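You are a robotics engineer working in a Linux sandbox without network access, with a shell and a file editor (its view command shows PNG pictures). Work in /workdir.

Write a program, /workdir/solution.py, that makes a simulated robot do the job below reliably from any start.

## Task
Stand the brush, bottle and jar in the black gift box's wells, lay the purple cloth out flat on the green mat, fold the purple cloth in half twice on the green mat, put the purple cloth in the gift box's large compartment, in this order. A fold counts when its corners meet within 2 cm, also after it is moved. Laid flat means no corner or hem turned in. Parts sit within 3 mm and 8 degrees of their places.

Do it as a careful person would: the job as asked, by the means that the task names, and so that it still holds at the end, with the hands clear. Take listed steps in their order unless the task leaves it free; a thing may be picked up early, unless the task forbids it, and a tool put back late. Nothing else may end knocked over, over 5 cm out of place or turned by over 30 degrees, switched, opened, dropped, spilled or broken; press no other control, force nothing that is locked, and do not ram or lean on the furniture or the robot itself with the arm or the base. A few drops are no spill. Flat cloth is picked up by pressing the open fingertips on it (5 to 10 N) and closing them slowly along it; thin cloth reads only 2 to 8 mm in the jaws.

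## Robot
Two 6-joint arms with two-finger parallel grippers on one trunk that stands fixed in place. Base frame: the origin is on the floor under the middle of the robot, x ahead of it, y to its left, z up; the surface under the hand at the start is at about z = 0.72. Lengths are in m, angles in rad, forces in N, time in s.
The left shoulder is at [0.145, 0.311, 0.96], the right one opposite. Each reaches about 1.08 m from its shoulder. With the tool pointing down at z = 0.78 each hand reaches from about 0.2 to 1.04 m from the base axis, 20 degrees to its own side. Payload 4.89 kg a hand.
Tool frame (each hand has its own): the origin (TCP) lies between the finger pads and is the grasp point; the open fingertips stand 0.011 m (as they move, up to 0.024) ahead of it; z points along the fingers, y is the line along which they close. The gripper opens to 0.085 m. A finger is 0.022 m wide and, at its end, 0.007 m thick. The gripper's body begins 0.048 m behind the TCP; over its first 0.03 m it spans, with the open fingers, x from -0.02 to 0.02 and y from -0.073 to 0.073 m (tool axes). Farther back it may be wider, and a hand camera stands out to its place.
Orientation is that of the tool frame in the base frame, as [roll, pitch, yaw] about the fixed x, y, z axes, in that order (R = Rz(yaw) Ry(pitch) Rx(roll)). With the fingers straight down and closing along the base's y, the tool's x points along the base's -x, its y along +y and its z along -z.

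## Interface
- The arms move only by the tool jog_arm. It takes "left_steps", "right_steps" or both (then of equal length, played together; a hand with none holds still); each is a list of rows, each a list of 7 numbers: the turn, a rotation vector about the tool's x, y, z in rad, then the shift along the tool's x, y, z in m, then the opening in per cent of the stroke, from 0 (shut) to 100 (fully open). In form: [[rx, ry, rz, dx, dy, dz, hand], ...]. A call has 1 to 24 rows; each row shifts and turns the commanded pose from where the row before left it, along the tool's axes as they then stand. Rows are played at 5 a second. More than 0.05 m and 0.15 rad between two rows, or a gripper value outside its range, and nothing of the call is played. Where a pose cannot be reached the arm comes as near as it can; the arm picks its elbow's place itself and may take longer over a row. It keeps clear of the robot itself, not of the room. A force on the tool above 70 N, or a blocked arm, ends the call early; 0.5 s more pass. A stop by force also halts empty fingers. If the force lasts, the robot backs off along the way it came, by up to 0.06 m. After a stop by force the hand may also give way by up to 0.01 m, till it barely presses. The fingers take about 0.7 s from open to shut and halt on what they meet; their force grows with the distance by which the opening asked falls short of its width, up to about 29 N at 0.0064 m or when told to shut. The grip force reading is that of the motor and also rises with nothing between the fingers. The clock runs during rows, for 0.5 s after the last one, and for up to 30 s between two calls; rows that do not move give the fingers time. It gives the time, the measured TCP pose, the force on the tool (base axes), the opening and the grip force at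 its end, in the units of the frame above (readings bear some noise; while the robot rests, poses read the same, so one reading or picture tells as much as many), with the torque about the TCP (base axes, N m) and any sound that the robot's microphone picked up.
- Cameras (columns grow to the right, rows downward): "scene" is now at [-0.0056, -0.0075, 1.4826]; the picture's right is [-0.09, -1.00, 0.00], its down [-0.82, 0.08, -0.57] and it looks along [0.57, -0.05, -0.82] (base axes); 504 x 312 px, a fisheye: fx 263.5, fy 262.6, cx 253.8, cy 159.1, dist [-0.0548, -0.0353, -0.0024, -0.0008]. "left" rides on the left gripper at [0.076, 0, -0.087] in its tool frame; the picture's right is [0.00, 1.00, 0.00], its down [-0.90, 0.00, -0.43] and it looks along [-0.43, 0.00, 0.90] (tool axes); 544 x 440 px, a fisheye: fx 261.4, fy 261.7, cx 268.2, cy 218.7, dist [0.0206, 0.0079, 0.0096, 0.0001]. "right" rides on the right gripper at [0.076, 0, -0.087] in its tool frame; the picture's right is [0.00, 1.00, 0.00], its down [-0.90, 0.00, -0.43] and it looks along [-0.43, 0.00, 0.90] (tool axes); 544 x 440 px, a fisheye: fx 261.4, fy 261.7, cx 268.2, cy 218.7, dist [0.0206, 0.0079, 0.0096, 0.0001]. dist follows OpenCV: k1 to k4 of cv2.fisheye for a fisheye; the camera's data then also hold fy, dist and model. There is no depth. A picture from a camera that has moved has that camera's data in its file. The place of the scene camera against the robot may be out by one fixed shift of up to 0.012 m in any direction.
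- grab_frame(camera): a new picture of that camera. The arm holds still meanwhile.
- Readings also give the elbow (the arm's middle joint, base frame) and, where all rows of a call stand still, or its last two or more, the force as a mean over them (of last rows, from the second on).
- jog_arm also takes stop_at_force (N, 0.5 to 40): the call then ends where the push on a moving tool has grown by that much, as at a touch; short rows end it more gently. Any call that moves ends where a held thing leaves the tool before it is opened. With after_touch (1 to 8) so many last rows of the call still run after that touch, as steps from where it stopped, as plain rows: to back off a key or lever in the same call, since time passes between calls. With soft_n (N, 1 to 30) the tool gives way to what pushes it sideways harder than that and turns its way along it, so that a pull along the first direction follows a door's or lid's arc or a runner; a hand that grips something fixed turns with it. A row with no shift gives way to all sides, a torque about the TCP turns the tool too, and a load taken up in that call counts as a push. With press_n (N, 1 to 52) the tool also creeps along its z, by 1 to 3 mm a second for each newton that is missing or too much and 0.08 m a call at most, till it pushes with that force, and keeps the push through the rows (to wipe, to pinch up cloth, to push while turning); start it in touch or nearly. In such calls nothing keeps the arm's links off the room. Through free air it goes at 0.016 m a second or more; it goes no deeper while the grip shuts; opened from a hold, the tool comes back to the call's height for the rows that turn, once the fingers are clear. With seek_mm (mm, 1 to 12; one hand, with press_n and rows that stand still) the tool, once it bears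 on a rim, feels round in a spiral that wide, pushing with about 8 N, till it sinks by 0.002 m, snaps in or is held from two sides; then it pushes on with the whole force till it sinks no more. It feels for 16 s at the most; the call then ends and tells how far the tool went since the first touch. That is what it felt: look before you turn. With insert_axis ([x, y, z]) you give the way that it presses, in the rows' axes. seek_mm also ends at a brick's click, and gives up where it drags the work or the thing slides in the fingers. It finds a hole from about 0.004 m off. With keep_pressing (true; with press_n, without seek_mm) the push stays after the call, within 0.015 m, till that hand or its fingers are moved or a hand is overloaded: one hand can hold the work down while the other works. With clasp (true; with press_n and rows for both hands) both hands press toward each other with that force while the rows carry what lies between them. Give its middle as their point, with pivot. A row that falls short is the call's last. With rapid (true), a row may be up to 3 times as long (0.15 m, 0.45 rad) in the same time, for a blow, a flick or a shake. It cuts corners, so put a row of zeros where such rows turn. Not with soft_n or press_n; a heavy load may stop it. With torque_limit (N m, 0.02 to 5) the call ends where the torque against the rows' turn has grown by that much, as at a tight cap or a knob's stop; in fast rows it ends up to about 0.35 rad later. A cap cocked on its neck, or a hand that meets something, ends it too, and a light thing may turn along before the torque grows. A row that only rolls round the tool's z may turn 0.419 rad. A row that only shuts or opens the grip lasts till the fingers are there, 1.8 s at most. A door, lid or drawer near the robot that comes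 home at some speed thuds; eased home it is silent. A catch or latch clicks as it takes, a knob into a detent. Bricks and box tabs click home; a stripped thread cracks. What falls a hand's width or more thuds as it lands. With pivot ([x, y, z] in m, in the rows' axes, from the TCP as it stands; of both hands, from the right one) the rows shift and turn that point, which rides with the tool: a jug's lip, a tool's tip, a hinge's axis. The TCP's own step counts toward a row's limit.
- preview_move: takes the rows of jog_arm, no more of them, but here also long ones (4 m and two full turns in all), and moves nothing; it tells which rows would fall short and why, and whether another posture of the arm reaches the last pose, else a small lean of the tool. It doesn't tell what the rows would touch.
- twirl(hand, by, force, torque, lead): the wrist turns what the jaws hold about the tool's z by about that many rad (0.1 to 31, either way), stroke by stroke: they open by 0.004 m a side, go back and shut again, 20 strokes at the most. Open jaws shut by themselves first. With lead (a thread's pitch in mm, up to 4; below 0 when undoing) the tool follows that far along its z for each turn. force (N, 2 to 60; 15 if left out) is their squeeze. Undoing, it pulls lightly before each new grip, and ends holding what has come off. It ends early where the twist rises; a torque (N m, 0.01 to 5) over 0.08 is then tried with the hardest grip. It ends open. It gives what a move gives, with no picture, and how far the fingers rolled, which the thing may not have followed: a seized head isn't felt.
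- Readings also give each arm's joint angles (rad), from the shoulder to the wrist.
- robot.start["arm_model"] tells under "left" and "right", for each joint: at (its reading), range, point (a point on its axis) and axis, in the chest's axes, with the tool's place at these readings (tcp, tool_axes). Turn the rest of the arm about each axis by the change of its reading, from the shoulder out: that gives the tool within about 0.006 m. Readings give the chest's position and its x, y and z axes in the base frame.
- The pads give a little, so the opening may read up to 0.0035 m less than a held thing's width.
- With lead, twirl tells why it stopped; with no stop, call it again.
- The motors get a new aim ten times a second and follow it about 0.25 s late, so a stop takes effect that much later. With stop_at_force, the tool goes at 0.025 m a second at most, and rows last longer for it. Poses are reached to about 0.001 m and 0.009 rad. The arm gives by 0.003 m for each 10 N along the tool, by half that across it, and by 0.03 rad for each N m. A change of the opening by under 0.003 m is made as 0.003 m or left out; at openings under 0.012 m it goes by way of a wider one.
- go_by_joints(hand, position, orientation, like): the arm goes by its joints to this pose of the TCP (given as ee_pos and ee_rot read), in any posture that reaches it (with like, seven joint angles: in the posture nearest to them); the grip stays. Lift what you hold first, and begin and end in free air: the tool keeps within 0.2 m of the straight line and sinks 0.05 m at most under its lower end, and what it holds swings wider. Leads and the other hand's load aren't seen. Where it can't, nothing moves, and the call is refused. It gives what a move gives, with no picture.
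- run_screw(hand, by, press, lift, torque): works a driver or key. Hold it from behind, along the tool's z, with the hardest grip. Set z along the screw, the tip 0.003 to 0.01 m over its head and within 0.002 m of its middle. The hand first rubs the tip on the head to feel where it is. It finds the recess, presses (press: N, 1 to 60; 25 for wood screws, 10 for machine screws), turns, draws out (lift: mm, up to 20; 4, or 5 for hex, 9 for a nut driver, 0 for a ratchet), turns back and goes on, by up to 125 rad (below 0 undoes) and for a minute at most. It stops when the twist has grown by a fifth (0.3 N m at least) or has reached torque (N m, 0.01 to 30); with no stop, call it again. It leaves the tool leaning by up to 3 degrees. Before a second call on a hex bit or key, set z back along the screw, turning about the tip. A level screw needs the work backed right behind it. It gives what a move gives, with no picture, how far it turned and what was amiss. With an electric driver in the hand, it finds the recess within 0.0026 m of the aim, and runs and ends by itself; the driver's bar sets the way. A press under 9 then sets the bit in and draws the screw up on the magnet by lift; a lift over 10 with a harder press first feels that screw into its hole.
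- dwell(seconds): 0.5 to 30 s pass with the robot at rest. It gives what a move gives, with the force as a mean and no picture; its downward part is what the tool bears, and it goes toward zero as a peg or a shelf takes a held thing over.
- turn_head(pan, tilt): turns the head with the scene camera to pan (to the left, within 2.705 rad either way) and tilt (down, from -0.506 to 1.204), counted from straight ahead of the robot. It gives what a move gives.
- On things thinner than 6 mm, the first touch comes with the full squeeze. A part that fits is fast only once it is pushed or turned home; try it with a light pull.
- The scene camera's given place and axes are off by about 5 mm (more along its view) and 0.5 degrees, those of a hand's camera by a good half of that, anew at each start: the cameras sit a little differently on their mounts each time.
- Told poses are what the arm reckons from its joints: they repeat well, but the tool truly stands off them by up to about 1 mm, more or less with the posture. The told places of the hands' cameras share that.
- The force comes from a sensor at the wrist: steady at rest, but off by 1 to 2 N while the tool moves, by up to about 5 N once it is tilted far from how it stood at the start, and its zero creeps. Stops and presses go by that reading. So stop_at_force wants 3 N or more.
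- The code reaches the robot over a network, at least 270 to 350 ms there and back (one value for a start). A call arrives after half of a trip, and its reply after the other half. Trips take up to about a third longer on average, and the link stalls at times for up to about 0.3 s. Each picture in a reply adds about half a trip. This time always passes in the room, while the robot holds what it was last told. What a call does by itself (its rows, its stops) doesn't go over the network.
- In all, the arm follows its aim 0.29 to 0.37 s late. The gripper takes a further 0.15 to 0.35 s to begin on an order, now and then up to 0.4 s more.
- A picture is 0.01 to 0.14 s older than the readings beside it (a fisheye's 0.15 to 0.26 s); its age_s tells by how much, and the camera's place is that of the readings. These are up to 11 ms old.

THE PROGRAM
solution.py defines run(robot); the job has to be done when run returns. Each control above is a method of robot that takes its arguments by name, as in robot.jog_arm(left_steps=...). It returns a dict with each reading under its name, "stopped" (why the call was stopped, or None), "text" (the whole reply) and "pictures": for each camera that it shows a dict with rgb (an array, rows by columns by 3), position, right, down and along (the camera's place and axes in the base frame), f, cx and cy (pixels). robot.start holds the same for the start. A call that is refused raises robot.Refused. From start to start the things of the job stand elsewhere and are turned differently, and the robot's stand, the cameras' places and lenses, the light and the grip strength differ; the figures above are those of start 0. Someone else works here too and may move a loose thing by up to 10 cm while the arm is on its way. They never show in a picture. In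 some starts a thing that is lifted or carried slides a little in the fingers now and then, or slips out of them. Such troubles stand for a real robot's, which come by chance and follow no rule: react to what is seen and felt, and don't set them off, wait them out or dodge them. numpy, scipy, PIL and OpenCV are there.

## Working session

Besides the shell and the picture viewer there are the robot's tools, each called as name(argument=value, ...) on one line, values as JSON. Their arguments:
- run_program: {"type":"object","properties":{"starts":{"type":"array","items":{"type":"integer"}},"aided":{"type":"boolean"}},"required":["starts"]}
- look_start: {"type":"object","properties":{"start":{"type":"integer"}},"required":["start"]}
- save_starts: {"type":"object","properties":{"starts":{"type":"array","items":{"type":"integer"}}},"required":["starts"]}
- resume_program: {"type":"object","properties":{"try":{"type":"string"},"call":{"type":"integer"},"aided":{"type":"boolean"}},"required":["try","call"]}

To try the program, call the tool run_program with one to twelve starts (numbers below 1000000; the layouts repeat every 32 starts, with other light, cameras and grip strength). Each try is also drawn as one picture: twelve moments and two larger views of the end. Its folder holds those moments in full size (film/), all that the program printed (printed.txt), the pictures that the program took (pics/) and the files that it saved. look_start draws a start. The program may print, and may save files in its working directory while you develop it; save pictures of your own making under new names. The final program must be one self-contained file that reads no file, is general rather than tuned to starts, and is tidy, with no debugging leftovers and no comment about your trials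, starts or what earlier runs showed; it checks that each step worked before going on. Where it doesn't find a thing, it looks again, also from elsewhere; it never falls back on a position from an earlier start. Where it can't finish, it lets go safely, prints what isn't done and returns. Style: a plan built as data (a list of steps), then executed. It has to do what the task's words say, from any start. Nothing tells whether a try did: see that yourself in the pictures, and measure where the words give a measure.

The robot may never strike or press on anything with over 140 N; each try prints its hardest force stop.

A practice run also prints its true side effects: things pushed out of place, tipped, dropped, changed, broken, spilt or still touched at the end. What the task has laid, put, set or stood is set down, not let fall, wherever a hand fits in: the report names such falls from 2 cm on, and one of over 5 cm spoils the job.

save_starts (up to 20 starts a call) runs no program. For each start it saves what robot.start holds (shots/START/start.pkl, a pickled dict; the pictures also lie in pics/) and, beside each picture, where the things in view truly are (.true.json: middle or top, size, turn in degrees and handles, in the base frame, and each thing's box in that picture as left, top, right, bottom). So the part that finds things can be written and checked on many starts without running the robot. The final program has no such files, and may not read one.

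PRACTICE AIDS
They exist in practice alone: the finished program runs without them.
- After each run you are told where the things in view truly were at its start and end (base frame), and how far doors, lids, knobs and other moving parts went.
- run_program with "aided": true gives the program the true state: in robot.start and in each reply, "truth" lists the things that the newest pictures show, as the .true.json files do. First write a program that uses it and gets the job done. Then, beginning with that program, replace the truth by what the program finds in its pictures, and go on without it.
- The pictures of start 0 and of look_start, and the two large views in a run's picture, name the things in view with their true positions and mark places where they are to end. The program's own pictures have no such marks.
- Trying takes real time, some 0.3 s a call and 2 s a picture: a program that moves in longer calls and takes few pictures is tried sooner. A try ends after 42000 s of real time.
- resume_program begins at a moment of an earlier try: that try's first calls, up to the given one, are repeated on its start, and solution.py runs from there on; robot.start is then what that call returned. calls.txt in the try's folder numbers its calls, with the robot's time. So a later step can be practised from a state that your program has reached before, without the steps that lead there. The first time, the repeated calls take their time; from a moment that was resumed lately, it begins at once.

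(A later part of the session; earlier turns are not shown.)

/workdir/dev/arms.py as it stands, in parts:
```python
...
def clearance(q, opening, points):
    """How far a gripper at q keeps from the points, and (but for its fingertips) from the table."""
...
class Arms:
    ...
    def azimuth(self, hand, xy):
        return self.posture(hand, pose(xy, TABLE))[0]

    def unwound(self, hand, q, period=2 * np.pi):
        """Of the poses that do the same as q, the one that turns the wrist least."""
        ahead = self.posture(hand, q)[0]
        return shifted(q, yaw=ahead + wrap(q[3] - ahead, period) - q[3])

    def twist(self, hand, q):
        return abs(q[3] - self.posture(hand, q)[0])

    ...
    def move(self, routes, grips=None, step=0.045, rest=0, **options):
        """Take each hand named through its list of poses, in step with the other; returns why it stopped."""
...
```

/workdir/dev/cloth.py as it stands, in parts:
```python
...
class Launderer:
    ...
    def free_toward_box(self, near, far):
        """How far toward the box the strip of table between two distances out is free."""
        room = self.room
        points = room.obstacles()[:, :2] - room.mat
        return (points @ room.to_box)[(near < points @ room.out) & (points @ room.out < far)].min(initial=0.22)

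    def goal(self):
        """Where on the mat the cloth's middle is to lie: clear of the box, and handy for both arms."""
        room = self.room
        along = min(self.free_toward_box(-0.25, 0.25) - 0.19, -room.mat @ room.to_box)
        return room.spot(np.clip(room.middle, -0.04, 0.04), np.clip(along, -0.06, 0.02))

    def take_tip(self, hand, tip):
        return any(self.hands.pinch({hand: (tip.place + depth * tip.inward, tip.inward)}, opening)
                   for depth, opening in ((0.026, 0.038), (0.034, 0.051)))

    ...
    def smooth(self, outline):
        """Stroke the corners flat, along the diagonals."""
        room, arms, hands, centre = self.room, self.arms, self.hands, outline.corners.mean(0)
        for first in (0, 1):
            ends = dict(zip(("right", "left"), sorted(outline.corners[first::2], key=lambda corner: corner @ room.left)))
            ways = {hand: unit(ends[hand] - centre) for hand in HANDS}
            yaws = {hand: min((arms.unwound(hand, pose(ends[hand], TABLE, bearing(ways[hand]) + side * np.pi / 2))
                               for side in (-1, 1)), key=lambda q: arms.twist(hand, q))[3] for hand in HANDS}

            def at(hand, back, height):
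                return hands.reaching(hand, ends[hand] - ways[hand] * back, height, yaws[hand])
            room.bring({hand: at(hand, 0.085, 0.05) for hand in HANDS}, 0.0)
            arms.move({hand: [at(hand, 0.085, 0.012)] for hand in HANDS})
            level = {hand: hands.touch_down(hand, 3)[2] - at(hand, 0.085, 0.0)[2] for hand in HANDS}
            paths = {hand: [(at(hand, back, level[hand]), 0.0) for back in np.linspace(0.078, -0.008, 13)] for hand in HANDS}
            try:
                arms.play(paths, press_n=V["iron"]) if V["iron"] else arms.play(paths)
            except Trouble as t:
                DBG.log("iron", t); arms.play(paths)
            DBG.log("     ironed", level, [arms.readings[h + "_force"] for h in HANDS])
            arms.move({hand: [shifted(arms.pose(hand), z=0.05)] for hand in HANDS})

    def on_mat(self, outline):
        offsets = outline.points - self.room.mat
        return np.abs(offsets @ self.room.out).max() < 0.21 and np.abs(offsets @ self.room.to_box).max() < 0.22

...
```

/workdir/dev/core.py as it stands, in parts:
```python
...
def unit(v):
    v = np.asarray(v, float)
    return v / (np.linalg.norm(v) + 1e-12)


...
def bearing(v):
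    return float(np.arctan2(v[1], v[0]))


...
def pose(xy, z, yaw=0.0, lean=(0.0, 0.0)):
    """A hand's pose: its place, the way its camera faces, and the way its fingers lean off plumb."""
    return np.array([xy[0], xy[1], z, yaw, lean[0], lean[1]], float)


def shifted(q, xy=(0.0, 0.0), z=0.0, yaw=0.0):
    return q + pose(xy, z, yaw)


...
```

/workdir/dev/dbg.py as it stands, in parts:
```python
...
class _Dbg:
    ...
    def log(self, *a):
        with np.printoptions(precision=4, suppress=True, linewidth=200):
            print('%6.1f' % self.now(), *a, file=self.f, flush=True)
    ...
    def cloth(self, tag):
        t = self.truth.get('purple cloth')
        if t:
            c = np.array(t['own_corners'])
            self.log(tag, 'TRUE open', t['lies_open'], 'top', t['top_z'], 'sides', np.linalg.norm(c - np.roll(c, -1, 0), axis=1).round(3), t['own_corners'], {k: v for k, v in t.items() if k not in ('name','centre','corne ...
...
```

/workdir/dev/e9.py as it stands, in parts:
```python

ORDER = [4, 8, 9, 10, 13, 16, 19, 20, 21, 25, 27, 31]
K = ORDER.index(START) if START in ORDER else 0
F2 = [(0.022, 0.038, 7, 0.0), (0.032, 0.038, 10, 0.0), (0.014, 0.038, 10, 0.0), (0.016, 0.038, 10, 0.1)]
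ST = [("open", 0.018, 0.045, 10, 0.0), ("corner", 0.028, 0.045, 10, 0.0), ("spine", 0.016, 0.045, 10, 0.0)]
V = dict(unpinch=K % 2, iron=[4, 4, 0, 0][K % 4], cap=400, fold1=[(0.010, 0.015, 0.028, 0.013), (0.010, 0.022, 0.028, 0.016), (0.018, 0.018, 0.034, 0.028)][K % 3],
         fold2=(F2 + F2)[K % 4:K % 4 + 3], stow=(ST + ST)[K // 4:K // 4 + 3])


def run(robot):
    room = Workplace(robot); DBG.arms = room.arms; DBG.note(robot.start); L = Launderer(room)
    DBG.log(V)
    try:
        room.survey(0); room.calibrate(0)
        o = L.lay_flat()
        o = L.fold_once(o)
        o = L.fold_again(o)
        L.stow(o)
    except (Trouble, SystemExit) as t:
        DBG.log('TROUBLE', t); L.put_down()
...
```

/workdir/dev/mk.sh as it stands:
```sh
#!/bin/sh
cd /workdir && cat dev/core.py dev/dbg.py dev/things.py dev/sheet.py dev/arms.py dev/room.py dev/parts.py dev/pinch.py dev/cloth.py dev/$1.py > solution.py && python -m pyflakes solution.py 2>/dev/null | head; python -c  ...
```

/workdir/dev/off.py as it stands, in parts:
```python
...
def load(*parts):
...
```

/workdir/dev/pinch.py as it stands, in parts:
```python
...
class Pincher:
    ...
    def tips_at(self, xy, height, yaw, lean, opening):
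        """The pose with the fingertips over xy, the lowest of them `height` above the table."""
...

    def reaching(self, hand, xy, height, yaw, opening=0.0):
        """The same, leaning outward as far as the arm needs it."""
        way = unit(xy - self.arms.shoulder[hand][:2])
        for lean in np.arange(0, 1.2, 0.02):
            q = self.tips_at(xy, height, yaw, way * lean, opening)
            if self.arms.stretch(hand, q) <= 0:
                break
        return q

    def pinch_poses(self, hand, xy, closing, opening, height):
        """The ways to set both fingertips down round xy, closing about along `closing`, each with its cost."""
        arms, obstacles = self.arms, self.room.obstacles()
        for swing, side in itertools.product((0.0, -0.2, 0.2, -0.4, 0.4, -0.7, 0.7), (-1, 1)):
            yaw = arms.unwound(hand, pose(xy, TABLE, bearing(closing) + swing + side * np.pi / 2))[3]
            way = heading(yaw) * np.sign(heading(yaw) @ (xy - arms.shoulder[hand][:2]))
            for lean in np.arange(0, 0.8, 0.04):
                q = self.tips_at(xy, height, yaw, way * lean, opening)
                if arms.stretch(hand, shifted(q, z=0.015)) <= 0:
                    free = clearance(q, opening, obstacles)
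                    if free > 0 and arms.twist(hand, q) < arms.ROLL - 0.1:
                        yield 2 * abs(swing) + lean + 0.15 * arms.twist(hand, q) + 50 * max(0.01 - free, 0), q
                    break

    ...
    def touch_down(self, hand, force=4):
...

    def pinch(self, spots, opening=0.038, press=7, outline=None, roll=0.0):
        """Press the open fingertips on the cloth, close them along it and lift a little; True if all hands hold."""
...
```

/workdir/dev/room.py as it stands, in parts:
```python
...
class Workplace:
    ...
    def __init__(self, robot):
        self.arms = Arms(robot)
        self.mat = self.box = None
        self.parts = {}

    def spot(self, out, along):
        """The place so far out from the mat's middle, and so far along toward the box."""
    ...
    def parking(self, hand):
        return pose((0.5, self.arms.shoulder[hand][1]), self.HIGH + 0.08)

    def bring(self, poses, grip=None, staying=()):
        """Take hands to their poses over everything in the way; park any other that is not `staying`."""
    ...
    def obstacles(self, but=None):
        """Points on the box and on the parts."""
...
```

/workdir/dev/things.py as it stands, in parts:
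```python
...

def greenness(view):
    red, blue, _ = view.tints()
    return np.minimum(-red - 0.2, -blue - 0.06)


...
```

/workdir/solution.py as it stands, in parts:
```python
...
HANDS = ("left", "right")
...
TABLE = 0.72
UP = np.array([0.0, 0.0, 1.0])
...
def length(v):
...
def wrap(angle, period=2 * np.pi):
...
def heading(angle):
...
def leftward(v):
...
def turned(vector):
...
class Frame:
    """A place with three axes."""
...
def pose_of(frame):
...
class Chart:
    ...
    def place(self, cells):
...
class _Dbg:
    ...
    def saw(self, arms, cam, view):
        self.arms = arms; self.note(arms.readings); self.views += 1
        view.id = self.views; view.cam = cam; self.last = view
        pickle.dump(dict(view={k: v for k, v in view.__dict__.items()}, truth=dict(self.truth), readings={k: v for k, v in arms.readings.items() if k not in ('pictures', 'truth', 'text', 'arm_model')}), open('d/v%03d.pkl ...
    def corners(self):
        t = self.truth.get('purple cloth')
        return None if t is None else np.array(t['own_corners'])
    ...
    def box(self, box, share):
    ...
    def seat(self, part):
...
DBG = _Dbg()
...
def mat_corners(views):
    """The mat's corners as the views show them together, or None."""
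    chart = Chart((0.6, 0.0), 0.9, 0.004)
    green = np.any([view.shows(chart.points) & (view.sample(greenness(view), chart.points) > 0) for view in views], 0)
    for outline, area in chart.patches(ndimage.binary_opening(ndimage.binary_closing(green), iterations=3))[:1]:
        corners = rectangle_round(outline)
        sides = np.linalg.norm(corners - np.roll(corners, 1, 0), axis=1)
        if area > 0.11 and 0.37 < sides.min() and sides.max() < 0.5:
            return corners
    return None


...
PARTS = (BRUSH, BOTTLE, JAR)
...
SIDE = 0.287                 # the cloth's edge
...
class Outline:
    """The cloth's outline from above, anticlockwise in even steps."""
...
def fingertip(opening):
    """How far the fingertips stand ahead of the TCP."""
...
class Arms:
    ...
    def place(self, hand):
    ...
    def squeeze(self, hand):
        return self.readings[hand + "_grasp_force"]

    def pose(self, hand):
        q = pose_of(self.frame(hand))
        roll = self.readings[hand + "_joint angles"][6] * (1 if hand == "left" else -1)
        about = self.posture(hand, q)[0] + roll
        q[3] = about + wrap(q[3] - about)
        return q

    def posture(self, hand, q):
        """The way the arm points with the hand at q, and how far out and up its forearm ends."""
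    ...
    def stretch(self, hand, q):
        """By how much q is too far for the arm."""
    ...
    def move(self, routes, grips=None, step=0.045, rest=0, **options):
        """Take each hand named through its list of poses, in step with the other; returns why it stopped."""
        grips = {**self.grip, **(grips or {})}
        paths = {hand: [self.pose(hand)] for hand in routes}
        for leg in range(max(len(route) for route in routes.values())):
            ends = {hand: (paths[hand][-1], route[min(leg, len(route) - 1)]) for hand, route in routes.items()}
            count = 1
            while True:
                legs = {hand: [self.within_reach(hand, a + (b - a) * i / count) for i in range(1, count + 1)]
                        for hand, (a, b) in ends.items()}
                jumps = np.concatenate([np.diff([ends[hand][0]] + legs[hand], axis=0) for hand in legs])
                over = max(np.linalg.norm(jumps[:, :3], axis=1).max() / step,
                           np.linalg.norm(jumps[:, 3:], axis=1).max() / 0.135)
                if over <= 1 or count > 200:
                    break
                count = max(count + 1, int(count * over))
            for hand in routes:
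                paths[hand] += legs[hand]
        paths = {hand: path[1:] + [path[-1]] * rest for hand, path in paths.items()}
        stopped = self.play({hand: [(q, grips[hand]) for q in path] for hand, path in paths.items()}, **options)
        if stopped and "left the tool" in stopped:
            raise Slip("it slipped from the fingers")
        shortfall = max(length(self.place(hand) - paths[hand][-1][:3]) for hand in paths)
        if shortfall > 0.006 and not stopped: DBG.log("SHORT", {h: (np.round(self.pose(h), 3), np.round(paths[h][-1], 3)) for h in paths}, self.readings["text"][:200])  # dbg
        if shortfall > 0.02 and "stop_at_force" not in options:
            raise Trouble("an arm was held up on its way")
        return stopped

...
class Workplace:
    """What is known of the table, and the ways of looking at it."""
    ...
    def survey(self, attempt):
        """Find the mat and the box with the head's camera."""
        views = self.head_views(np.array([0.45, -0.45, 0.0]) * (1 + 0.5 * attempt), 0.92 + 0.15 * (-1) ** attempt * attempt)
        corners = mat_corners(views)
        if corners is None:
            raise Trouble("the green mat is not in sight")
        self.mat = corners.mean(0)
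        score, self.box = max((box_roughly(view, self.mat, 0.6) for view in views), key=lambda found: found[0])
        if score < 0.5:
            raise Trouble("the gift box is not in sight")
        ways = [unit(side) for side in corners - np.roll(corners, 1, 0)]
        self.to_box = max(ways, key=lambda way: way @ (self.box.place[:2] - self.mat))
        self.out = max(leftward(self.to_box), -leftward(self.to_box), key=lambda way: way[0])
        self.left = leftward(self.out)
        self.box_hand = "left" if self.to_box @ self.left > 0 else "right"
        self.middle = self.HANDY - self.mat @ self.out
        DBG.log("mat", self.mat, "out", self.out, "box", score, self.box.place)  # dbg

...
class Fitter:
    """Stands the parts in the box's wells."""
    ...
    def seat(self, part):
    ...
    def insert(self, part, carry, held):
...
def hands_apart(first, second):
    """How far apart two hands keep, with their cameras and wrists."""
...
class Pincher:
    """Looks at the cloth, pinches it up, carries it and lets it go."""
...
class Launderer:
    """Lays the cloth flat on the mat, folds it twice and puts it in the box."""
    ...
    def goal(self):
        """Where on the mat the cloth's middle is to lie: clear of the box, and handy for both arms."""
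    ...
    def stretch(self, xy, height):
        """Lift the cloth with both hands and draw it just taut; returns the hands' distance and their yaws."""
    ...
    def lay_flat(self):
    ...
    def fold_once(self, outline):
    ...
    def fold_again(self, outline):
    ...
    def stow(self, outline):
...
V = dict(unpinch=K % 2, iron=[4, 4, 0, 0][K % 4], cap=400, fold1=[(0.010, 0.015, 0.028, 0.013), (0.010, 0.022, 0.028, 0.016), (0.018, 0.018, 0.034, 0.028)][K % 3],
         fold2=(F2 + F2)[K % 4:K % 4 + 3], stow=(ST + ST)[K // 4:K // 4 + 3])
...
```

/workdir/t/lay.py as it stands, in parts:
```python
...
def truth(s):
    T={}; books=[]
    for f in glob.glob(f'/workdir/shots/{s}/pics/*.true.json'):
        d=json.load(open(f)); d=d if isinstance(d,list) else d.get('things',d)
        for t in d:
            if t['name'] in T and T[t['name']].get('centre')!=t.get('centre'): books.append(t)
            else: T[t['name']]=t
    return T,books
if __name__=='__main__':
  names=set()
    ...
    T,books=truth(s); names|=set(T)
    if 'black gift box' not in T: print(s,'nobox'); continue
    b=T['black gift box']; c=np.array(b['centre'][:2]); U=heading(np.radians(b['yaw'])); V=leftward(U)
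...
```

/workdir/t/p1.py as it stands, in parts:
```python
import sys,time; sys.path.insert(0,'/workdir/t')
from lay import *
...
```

```bash
cd /workdir && cat t/lay.py | head -20; cat > t/mock.py <<'EOF'
"""dry run of the cloth steps on a kinematic stand-in (no physics)"""
import sys, os, pickle, json, glob
import numpy as np
sys.path.insert(0,'/workdir/t')
os.makedirs('/tmp/mock_start4',exist_ok=True); os.chdir('/tmp/mock_start4')
src=open('/workdir/solution.py').read(); exec(compile(src,'solution.py','exec'),globals())
def truth_of(s):
    T={}
    for f in glob.glob(f'/workdir/shots/{s}/pics/*.true.json'):
        j=json.load(open(f))
        for t in (j if isinstance(j,list) else j['things']): T[t['name']]=t
    return T
class Mock:
    class Refused(Exception): pass
    def __init__(s,n):
        s.start=pickle.load(open(f'/workdir/shots/{n}/start.pkl','rb')); s.r={k:v for k,v in s.start.items() if k!='pictures'}; s.worst=(9,); s.lean=0; s.short=0
    def reply(s,**k): return dict(s.r,text='',**k)
    def frame(s,h): return Frame(s.r[h+'_ee_pos'],Rotation.from_euler('xyz',s.r[h+'_ee_rot']).as_matrix())
    def jog_arm(s,**k):
        stopped=None; hands=[h for h in HANDS if h+'_steps' in k]
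        for i in range(len(k[hands[0]+'_steps'])):
            for h in hands:
                row=np.array(k[h+'_steps'][i]); m=3 if k.get('rapid') else 1
                if length(row[:3])>0.15*m and not (length(row[:2])<1e-6 and abs(row[2])<0.419) or length(row[3:6])>0.05*m or not -1e-9<=row[6]<=100+1e-9: raise s.Refused(str(row))
                old=s.frame(h); f=old*Frame(row[3:6],turned(row[:3])); op=row[6]*0.00085
                if 'stop_at_force' in k and (f(UP*fingertip(op))[2]<TABLE+0.001 or f.place[2]>0.95 and i>2): stopped='touch'
                s.r[h+'_ee_pos']=f.place; s.r[h+'_ee_rot']=Rotation.from_matrix(f.axes).as_euler('xyz')
                s.r[h+'_opening']=max(op,0.007); s.r[h+'_grasp_force']=20*(op==0)
                dy=wrap(pose_of(f)[3]-pose_of(old)[3]-s.arms.posture(h,pose_of(f))[0]+s.arms.posture(h,pose_of(old))[0])
                j=list(s.r[h+'_joint angles']); j[6]+=dy*(1 if h=='left' else -1); s.r[h+'_joint angles']=j
                s.lean=max(s.lean,length(pose_of(f)[4:])); s.short=max(s.short,s.arms.stretch(h,pose_of(f)))
            a=hands_apart(*[pose_of(s.frame(h)) for h in HANDS]); s.worst=min(s.worst,(round(a,3),traceback.extract_stack()[-5].name,traceback.extract_stack()[-6].name))
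            s.r['t']+=0.2
            if stopped: break
        s.r['t']+=1
        return s.reply(stopped=stopped)
    def grab_frame(s,camera): return s.reply(pictures=s.start['pictures'],stopped=None)
    def turn_head(s,**k): return s.reply(stopped=None)
def poly(c,pts,room): 
    P=np.array([c+room.out*a+room.left*b for a,b in pts]); return Outline(np.vstack([np.linspace(a,b,40,endpoint=False) for a,b in zip(P,np.roll(P,-1,0))]),False)
def setup(n):
    T=truth_of(n); r=Mock(n); room=Workplace(r); r.arms=room.arms; b=T['black gift box']; DBG.arms=room.arms; DBG.truth=T
    room.box=Frame(np.array(b['centre'])-UP*0.015,turned(UP*np.radians(b['yaw']))); room.mat=np.array(T['green mat']['top'][:2])
    room.to_box=max([heading(np.radians(T['green mat']['yaw'])+k*np.pi/2) for k in range(4)],key=lambda w:w@(room.box.place[:2]-room.mat))
    room.out=max(leftward(room.to_box),-leftward(room.to_box),key=lambda w:w[0]); room.left=leftward(room.out)
    room.box_hand='left' if room.to_box@room.left>0 else 'right'; room.middle=0.55-room.mat@room.out
    return T,r,room
if __name__=='__main__':
  for n in map(int,sys.argv[1:]):
    T,r,room=setup(n); L=Launderer(room); V['cap']=1e9
    for p in PARTS: room.parts[p.name]=Fitter(room).seat(p)
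    h=SIDE/2; sq=[(h,h),(-h,h),(-h,-h),(h,-h)]; sg=1 if room.box_hand=='left' else -1
    script=[lambda xy:poly(np.array(T['purple cloth']['centre'][:2]),[(0.1,0),(0,0.06),(-0.07,0),(0,-0.08)],room)]*2+[
      lambda xy:poly(xy,[(0,-0.3*sg),(0.06,-0.05*sg),(0,0.03*sg),(-0.06,-0.05*sg)],room),
      lambda xy:poly(xy,[(0.08,0),(-0.12,0.19),(-0.12,-0.19)],room),
      lambda xy:poly(xy,[(0.1,h),(-0.13,h),(-0.13,-h),(0.1,-h)],room),lambda xy:poly(xy,[(0.1,h),(-0.13,h),(-0.13,-h),(0.1,-h)],room),
      lambda xy:poly(L.goal(),sq,room),lambda xy:poly(L.goal(),sq,room),lambda xy:poly(L.goal(),[(h,h),(0,h),(0,-h),(h,-h)],room),
      lambda xy:poly(L.goal(),[(h,h*sg),(0,h*sg),(0,0),(h,0)],room),lambda xy:poly(xy,np.array(sq)/2,room)]
    cloth_outline=lambda views,near,*a,**k: script.pop(0)(np.array(near[:2]))
    st=Pincher.still_there; Pincher.still_there=lambda s,*a: st(s,*a) or True; room.find_box=lambda h:None
    try:
        o=L.lay_flat(); o=L.fold_once(o); o=L.fold_again(o); L.stow(o); res='ok'
    except Trouble as t: res=str(t)
    except IndexError: res='script ran out'
    Pincher.still_there=st
    print(n,res,len(script),'t',round(r.r['t']),'apart',r.worst,'lean',round(r.lean,2),'short',round(r.short,3))
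EOF
python t/mock.py 4 8 9 10 13 16 19 20 21 25 27 31; grep -c TROUBLE /tmp/mock_start4/log.txt; grep -h "TROUBLE\|no pinch\|SHORT" /tmp/mock_start4/log.txt | cut -c1-200 | head
```

```text
import sys; sys.path.insert(0,'/workdir/dev')
from off import *
globals().update(load('core'))
def truth(s):
    T={}; books=[]
    for f in glob.glob(f'/workdir/shots/{s}/pics/*.true.json'):
        d=json.load(open(f)); d=d if isinstance(d,list) else d.get('things',d)
        for t in d:
            if t['name'] in T and T[t['name']].get('centre')!=t.get('centre'): books.append(t)
            else: T[t['name']]=t
    return T,books
if __name__=='__main__':
  names=set()
  for s in range(32):
    T,books=truth(s); names|=set(T)
    if 'black gift box' not in T: print(s,'nobox'); continue
    b=T['black gift box']; c=np.array(b['centre'][:2]); U=heading(np.radians(b['yaw'])); V=leftward(U)
    out=f"{s:2d} box {c} {b['yaw']:.0f}"
    for n,w in (('velvet brush',(.097,.034)),('cleaner bottle',(.0755,-.0605)),('stylus gel jar',(.122,-.0605))):
        if n not in T: out+=' -'; continue
4 ok 0 t 278 apart (np.float64(0.127), 'bring', 'smooth') lean 0.0 short 0
8 ok 0 t 285 apart (np.float64(0.129), 'bring', 'smooth') lean 0.53 short 0.0
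9 ok 0 t 279 apart (np.float64(0.127), 'bring', 'smooth') lean 0.0 short 0
10 ok 0 t 287 apart (np.float64(0.129), 'bring', 'smooth') lean 0.53 short 0.0
13 ok 0 t 278 apart (np.float64(0.127), 'bring', 'smooth') lean 0.0 short 0
16 ok 0 t 294 apart (np.float64(0.144), 'bring', 'smooth') lean 1.05 short 0.0
19 an arm was held up on its way 4 t 167 apart (np.float64(0.165), 'bring', 'smooth') lean 1.19 short 0.006
20 ok 0 t 289 apart (np.float64(0.131), 'bring', 'smooth') lean 0.69 short 0.0
21 ok 0 t 278 apart (np.float64(0.127), 'bring', 'smooth') lean 0.0 short 0
25 ok 0 t 287 apart (np.float64(0.074), 'carry', 'trail') lean 0.3 short 0.0
27 ok 0 t 287 apart (np.float64(0.129), 'bring', 'smooth') lean 0.53 short 0.0
31 ok 0 t 280 apart (np.float64(0.138), 'bring', 'smooth') lean 0.7 short 0.0
1
 164.6 TROUBLE jog_arm was refused: [-0.02282926 -0.21889053  0.00344533  0.00441668  0.00669103  0.00029581
 167.0 SHORT {'left': (array([ 0.87 , -0.251,  0.731, -0.785,  0.829, -0.692]), array([ 0.837, -0.278,  0.732, -0.785,  0.625, -0.561]))} 
```

```bash
cd /workdir && cat > t/m2.py <<'EOF'
exec(open('/workdir/t/mock.py').read().split("if __name__")[0])
np.set_printoptions(precision=3,suppress=True,linewidth=200)
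for n in range(32):
    T,r,room=setup(n); L=Launderer(room); H=L.hands
    for p in PARTS: room.parts[p.name]=Fitter(room).seat(p)
    out=[]
    for o,tm,tx in ((0.04,0.19,0.02),(0.055,0.17,0.05)):
        along=np.clip(min(L.free_toward_box(-0.25,0.25)-tm,-room.mat@room.to_box),-0.06,tx)
        g=room.spot(np.clip(room.middle,-o,o),along); worst=None
        for hand in HANDS:
            xy=g+0.125*(room.out+room.left*(1 if hand=='left' else -1))
            q=H.reaching(hand,xy,0.006,0.0)
            if worst is None or length(q[4:])>worst[0]: worst=(length(q[4:]),hand,xy)
        lean,hand,xy=worst; az=room.arms.azimuth(hand,xy); need=[]
        for tw in (0,1.57,-1.57,2.8):
            need.append(next(h for h in np.arange(0.0,0.2,0.005) if clearance(H.reaching(hand,xy,h,az+tw,0.03),0.03,room.obstacles())>-0.004))
        out.append(f'{hand} lean {lean:.2f} need {np.array(need)}')
    if lean>0.2: print(n,*out)
EOF
python t/m2.py
```

```text
2 left lean 0.48 need [0. 0. 0. 0.] left lean 0.34 need [0. 0. 0. 0.]
11 left lean 0.48 need [0. 0. 0. 0.] left lean 0.34 need [0. 0. 0. 0.]
15 left lean 0.46 need [0. 0. 0. 0.] left lean 0.34 need [0. 0. 0. 0.]
16 left lean 0.62 need [0. 0. 0. 0.] left lean 0.44 need [0. 0. 0. 0.]
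19 left lean 0.96 need [0.035 0.015 0.015 0.005] left lean 0.66 need [0.    0.005 0.005 0.   ]
23 left lean 0.62 need [0. 0. 0. 0.] left lean 0.46 need [0.    0.005 0.005 0.   ]
24 left lean 0.34 need [0. 0. 0. 0.] left lean 0.22 need [0. 0. 0. 0.]
28 left lean 0.68 need [0. 0. 0. 0.] left lean 0.48 need [0. 0. 0. 0.]
30 left lean 0.44 need [0. 0. 0. 0.] left lean 0.30 need [0. 0. 0. 0.]
```

```bash
cd /workdir && python - <<'EOF'
s=open('dev/room.py').read()
s=s.replace("""        return pose((0.5, self.arms.shoulder[hand][1]), self.HIGH + 0.08)
""","""        \"\"\"Where a hand waits: high up before its shoulder, and well aside of the mat.\"\"\"
        aside = self.arms.shoulder[hand][1]
        if hand == self.box_hand:
            aside = max(aside, self.spot(self.middle, 0.5)[1], key=lambda y: y * aside)
        return pose((0.5, aside), self.HIGH + 0.08)
""").replace("self.mat = self.box = None","self.mat = self.box = self.box_hand = None")
open('dev/room.py','w').write(s)
s=open('dev/pinch.py').read()
a=s.index("    def reaching"); b=s.index("    def pinch_poses")
s=s[:a]+'''    def lean_for(self, hand, xy, height, opening=0.0):
        """How the hand must lean outward to have its fingertips there."""
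        way = unit(xy - self.arms.shoulder[hand][:2])
        return next((way * lean for lean in np.arange(0, 1.2, 0.02)
                     if self.arms.stretch(hand, self.tips_at(xy, height, 0.0, way * lean, opening)) <= 0), way * 1.2)

    def reaching(self, hand, xy, height, yaw, opening=0.0):
        """The same, leaning as the arm needs it, and higher where the gripper would meet something."""
        obstacles = self.room.obstacles()
        for extra in np.arange(0, 0.1, 0.004):
            q = self.tips_at(xy, height + extra, yaw, self.lean_for(hand, xy, height + extra, opening), opening)
            if clearance(q, opening, obstacles) > -0.003:
                break
        return q

'''+s[b:]
open('dev/pinch.py','w').write(s)
s=open('dev/cloth.py').read()
a=s.index("        along = min(self.free_toward_box(-0.25"); b=s.index("    def take_tip")
s=s[:a]+'''        free = self.free_toward_box(-0.25, 0.25)

        def cost(offset):
            centre = room.spot(*offset)
            lean = max(length(self.hands.lean_for(hand, centre + 0.125 * (room.out + side * room.left), 0.006))
                       for hand, side in zip(HANDS, (1, -1)))
            margins = np.append(MAT / 2 - np.abs(offset), free - offset[1] - 0.015) - SIDE / 2
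            return 1.5 * lean ** 2 + 12 * np.maximum(0.03 - margins, 0).sum() + length(centre - room.HANDY * room.out)
        return room.spot(*min(itertools.product(np.linspace(-0.055, 0.055, 9), np.linspace(-0.06, 0.06, 13)), key=cost))

'''+s[b:]
a=s.index("            yaws = {hand: min((arms.unwound(hand, pose(ends"); b=s.index("    def on_mat")
s=s[:a]+'''            yaws = {hand: min((hands.reaching(hand, ends[hand], 0.0, arms.unwound(hand, pose(ends[hand], TABLE, yaw))[3])
                               for yaw in bearing(ways[hand]) + np.array([-0.5, 0.5]) * np.pi),
                              key=lambda q: q[2] + 0.001 * arms.twist(hand, q))[3] for hand in HANDS}

            def at(hand, back, height):
                return hands.reaching(hand, ends[hand] - ways[hand] * back, height, yaws[hand])
            room.bring({hand: at(hand, 0.08, 0.05) for hand in HANDS}, 0.0)
            arms.move({hand: [at(hand, 0.08, 0.012)] for hand in HANDS})
            level = {hand: hands.touch_down(hand, 3)[2] - at(hand, 0.08, 0.0)[2] for hand in HANDS}
            paths = {hand: [at(hand, back, level[hand]) for back in np.linspace(0.058, -0.008, 4)] for hand in HANDS}
            try:
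                arms.move(paths, step=0.008, **({"press_n": V["iron"]} if V["iron"] else {}))
            except Trouble as t:
                DBG.log("iron", t); arms.move(paths, step=0.008)
            DBG.log("     ironed", np.array(list(level.values())), [arms.readings[h + "_force"] for h in HANDS])
            arms.move({hand: [shifted(arms.pose(hand), z=0.05)] for hand in HANDS})

'''+s[b:]
s=s.replace("""        return np.abs(offsets @ self.room.out).max() < 0.21 and np.abs(offsets @ self.room.to_box).max() < 0.22""","""        return bool((np.abs(offsets @ np.transpose([self.room.out, self.room.to_box])) < MAT / 2 + 0.004).all())""")
open('dev/cloth.py','w').write(s)
s=open('dev/things.py').read()
s=s.replace("def greenness(view):","MAT = np.array([0.42, 0.44])     # its depth, and its width toward the gift box\n\n\ndef greenness(view):")
open('dev/things.py','w').write(s)
EOF
dev/mk.sh e9; time python t/mock.py 4 6 16 19 20 25 28 31; grep -h "TROUBLE\|no pinch\|SHORT" /tmp/mock_start4/log.txt | cut -c1-200 | head
```

```text
4 ok 0 t 279 apart (np.float64(0.133), 'bring', 'smooth') lean 0.0 short 0
6 ok 0 t 287 apart (np.float64(0.133), 'bring', 'smooth') lean 0.04 short 0
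16 ok 0 t 293 apart (np.float64(0.146), 'bring', 'smooth') lean 1.01 short 0.0
19 ok 0 t 294 apart (np.float64(0.152), 'bring', 'smooth') lean 1.18 short 0.0
20 ok 0 t 289 apart (np.float64(0.138), 'bring', 'smooth') lean 0.7 short 0.0
25 ok 0 t 288 apart (np.float64(0.133), 'bring', 'smooth') lean 0.3 short 0.0
28 ok 0 t 299 apart (np.float64(0.145), 'bring', 'smooth') lean 1.06 short 0.0
31 ok 0 t 279 apart (np.float64(0.146), 'bring', 'smooth') lean 0.7 short 0.0
real	0m27.524s
user	0m25.789s
sys	0m0.709s
```

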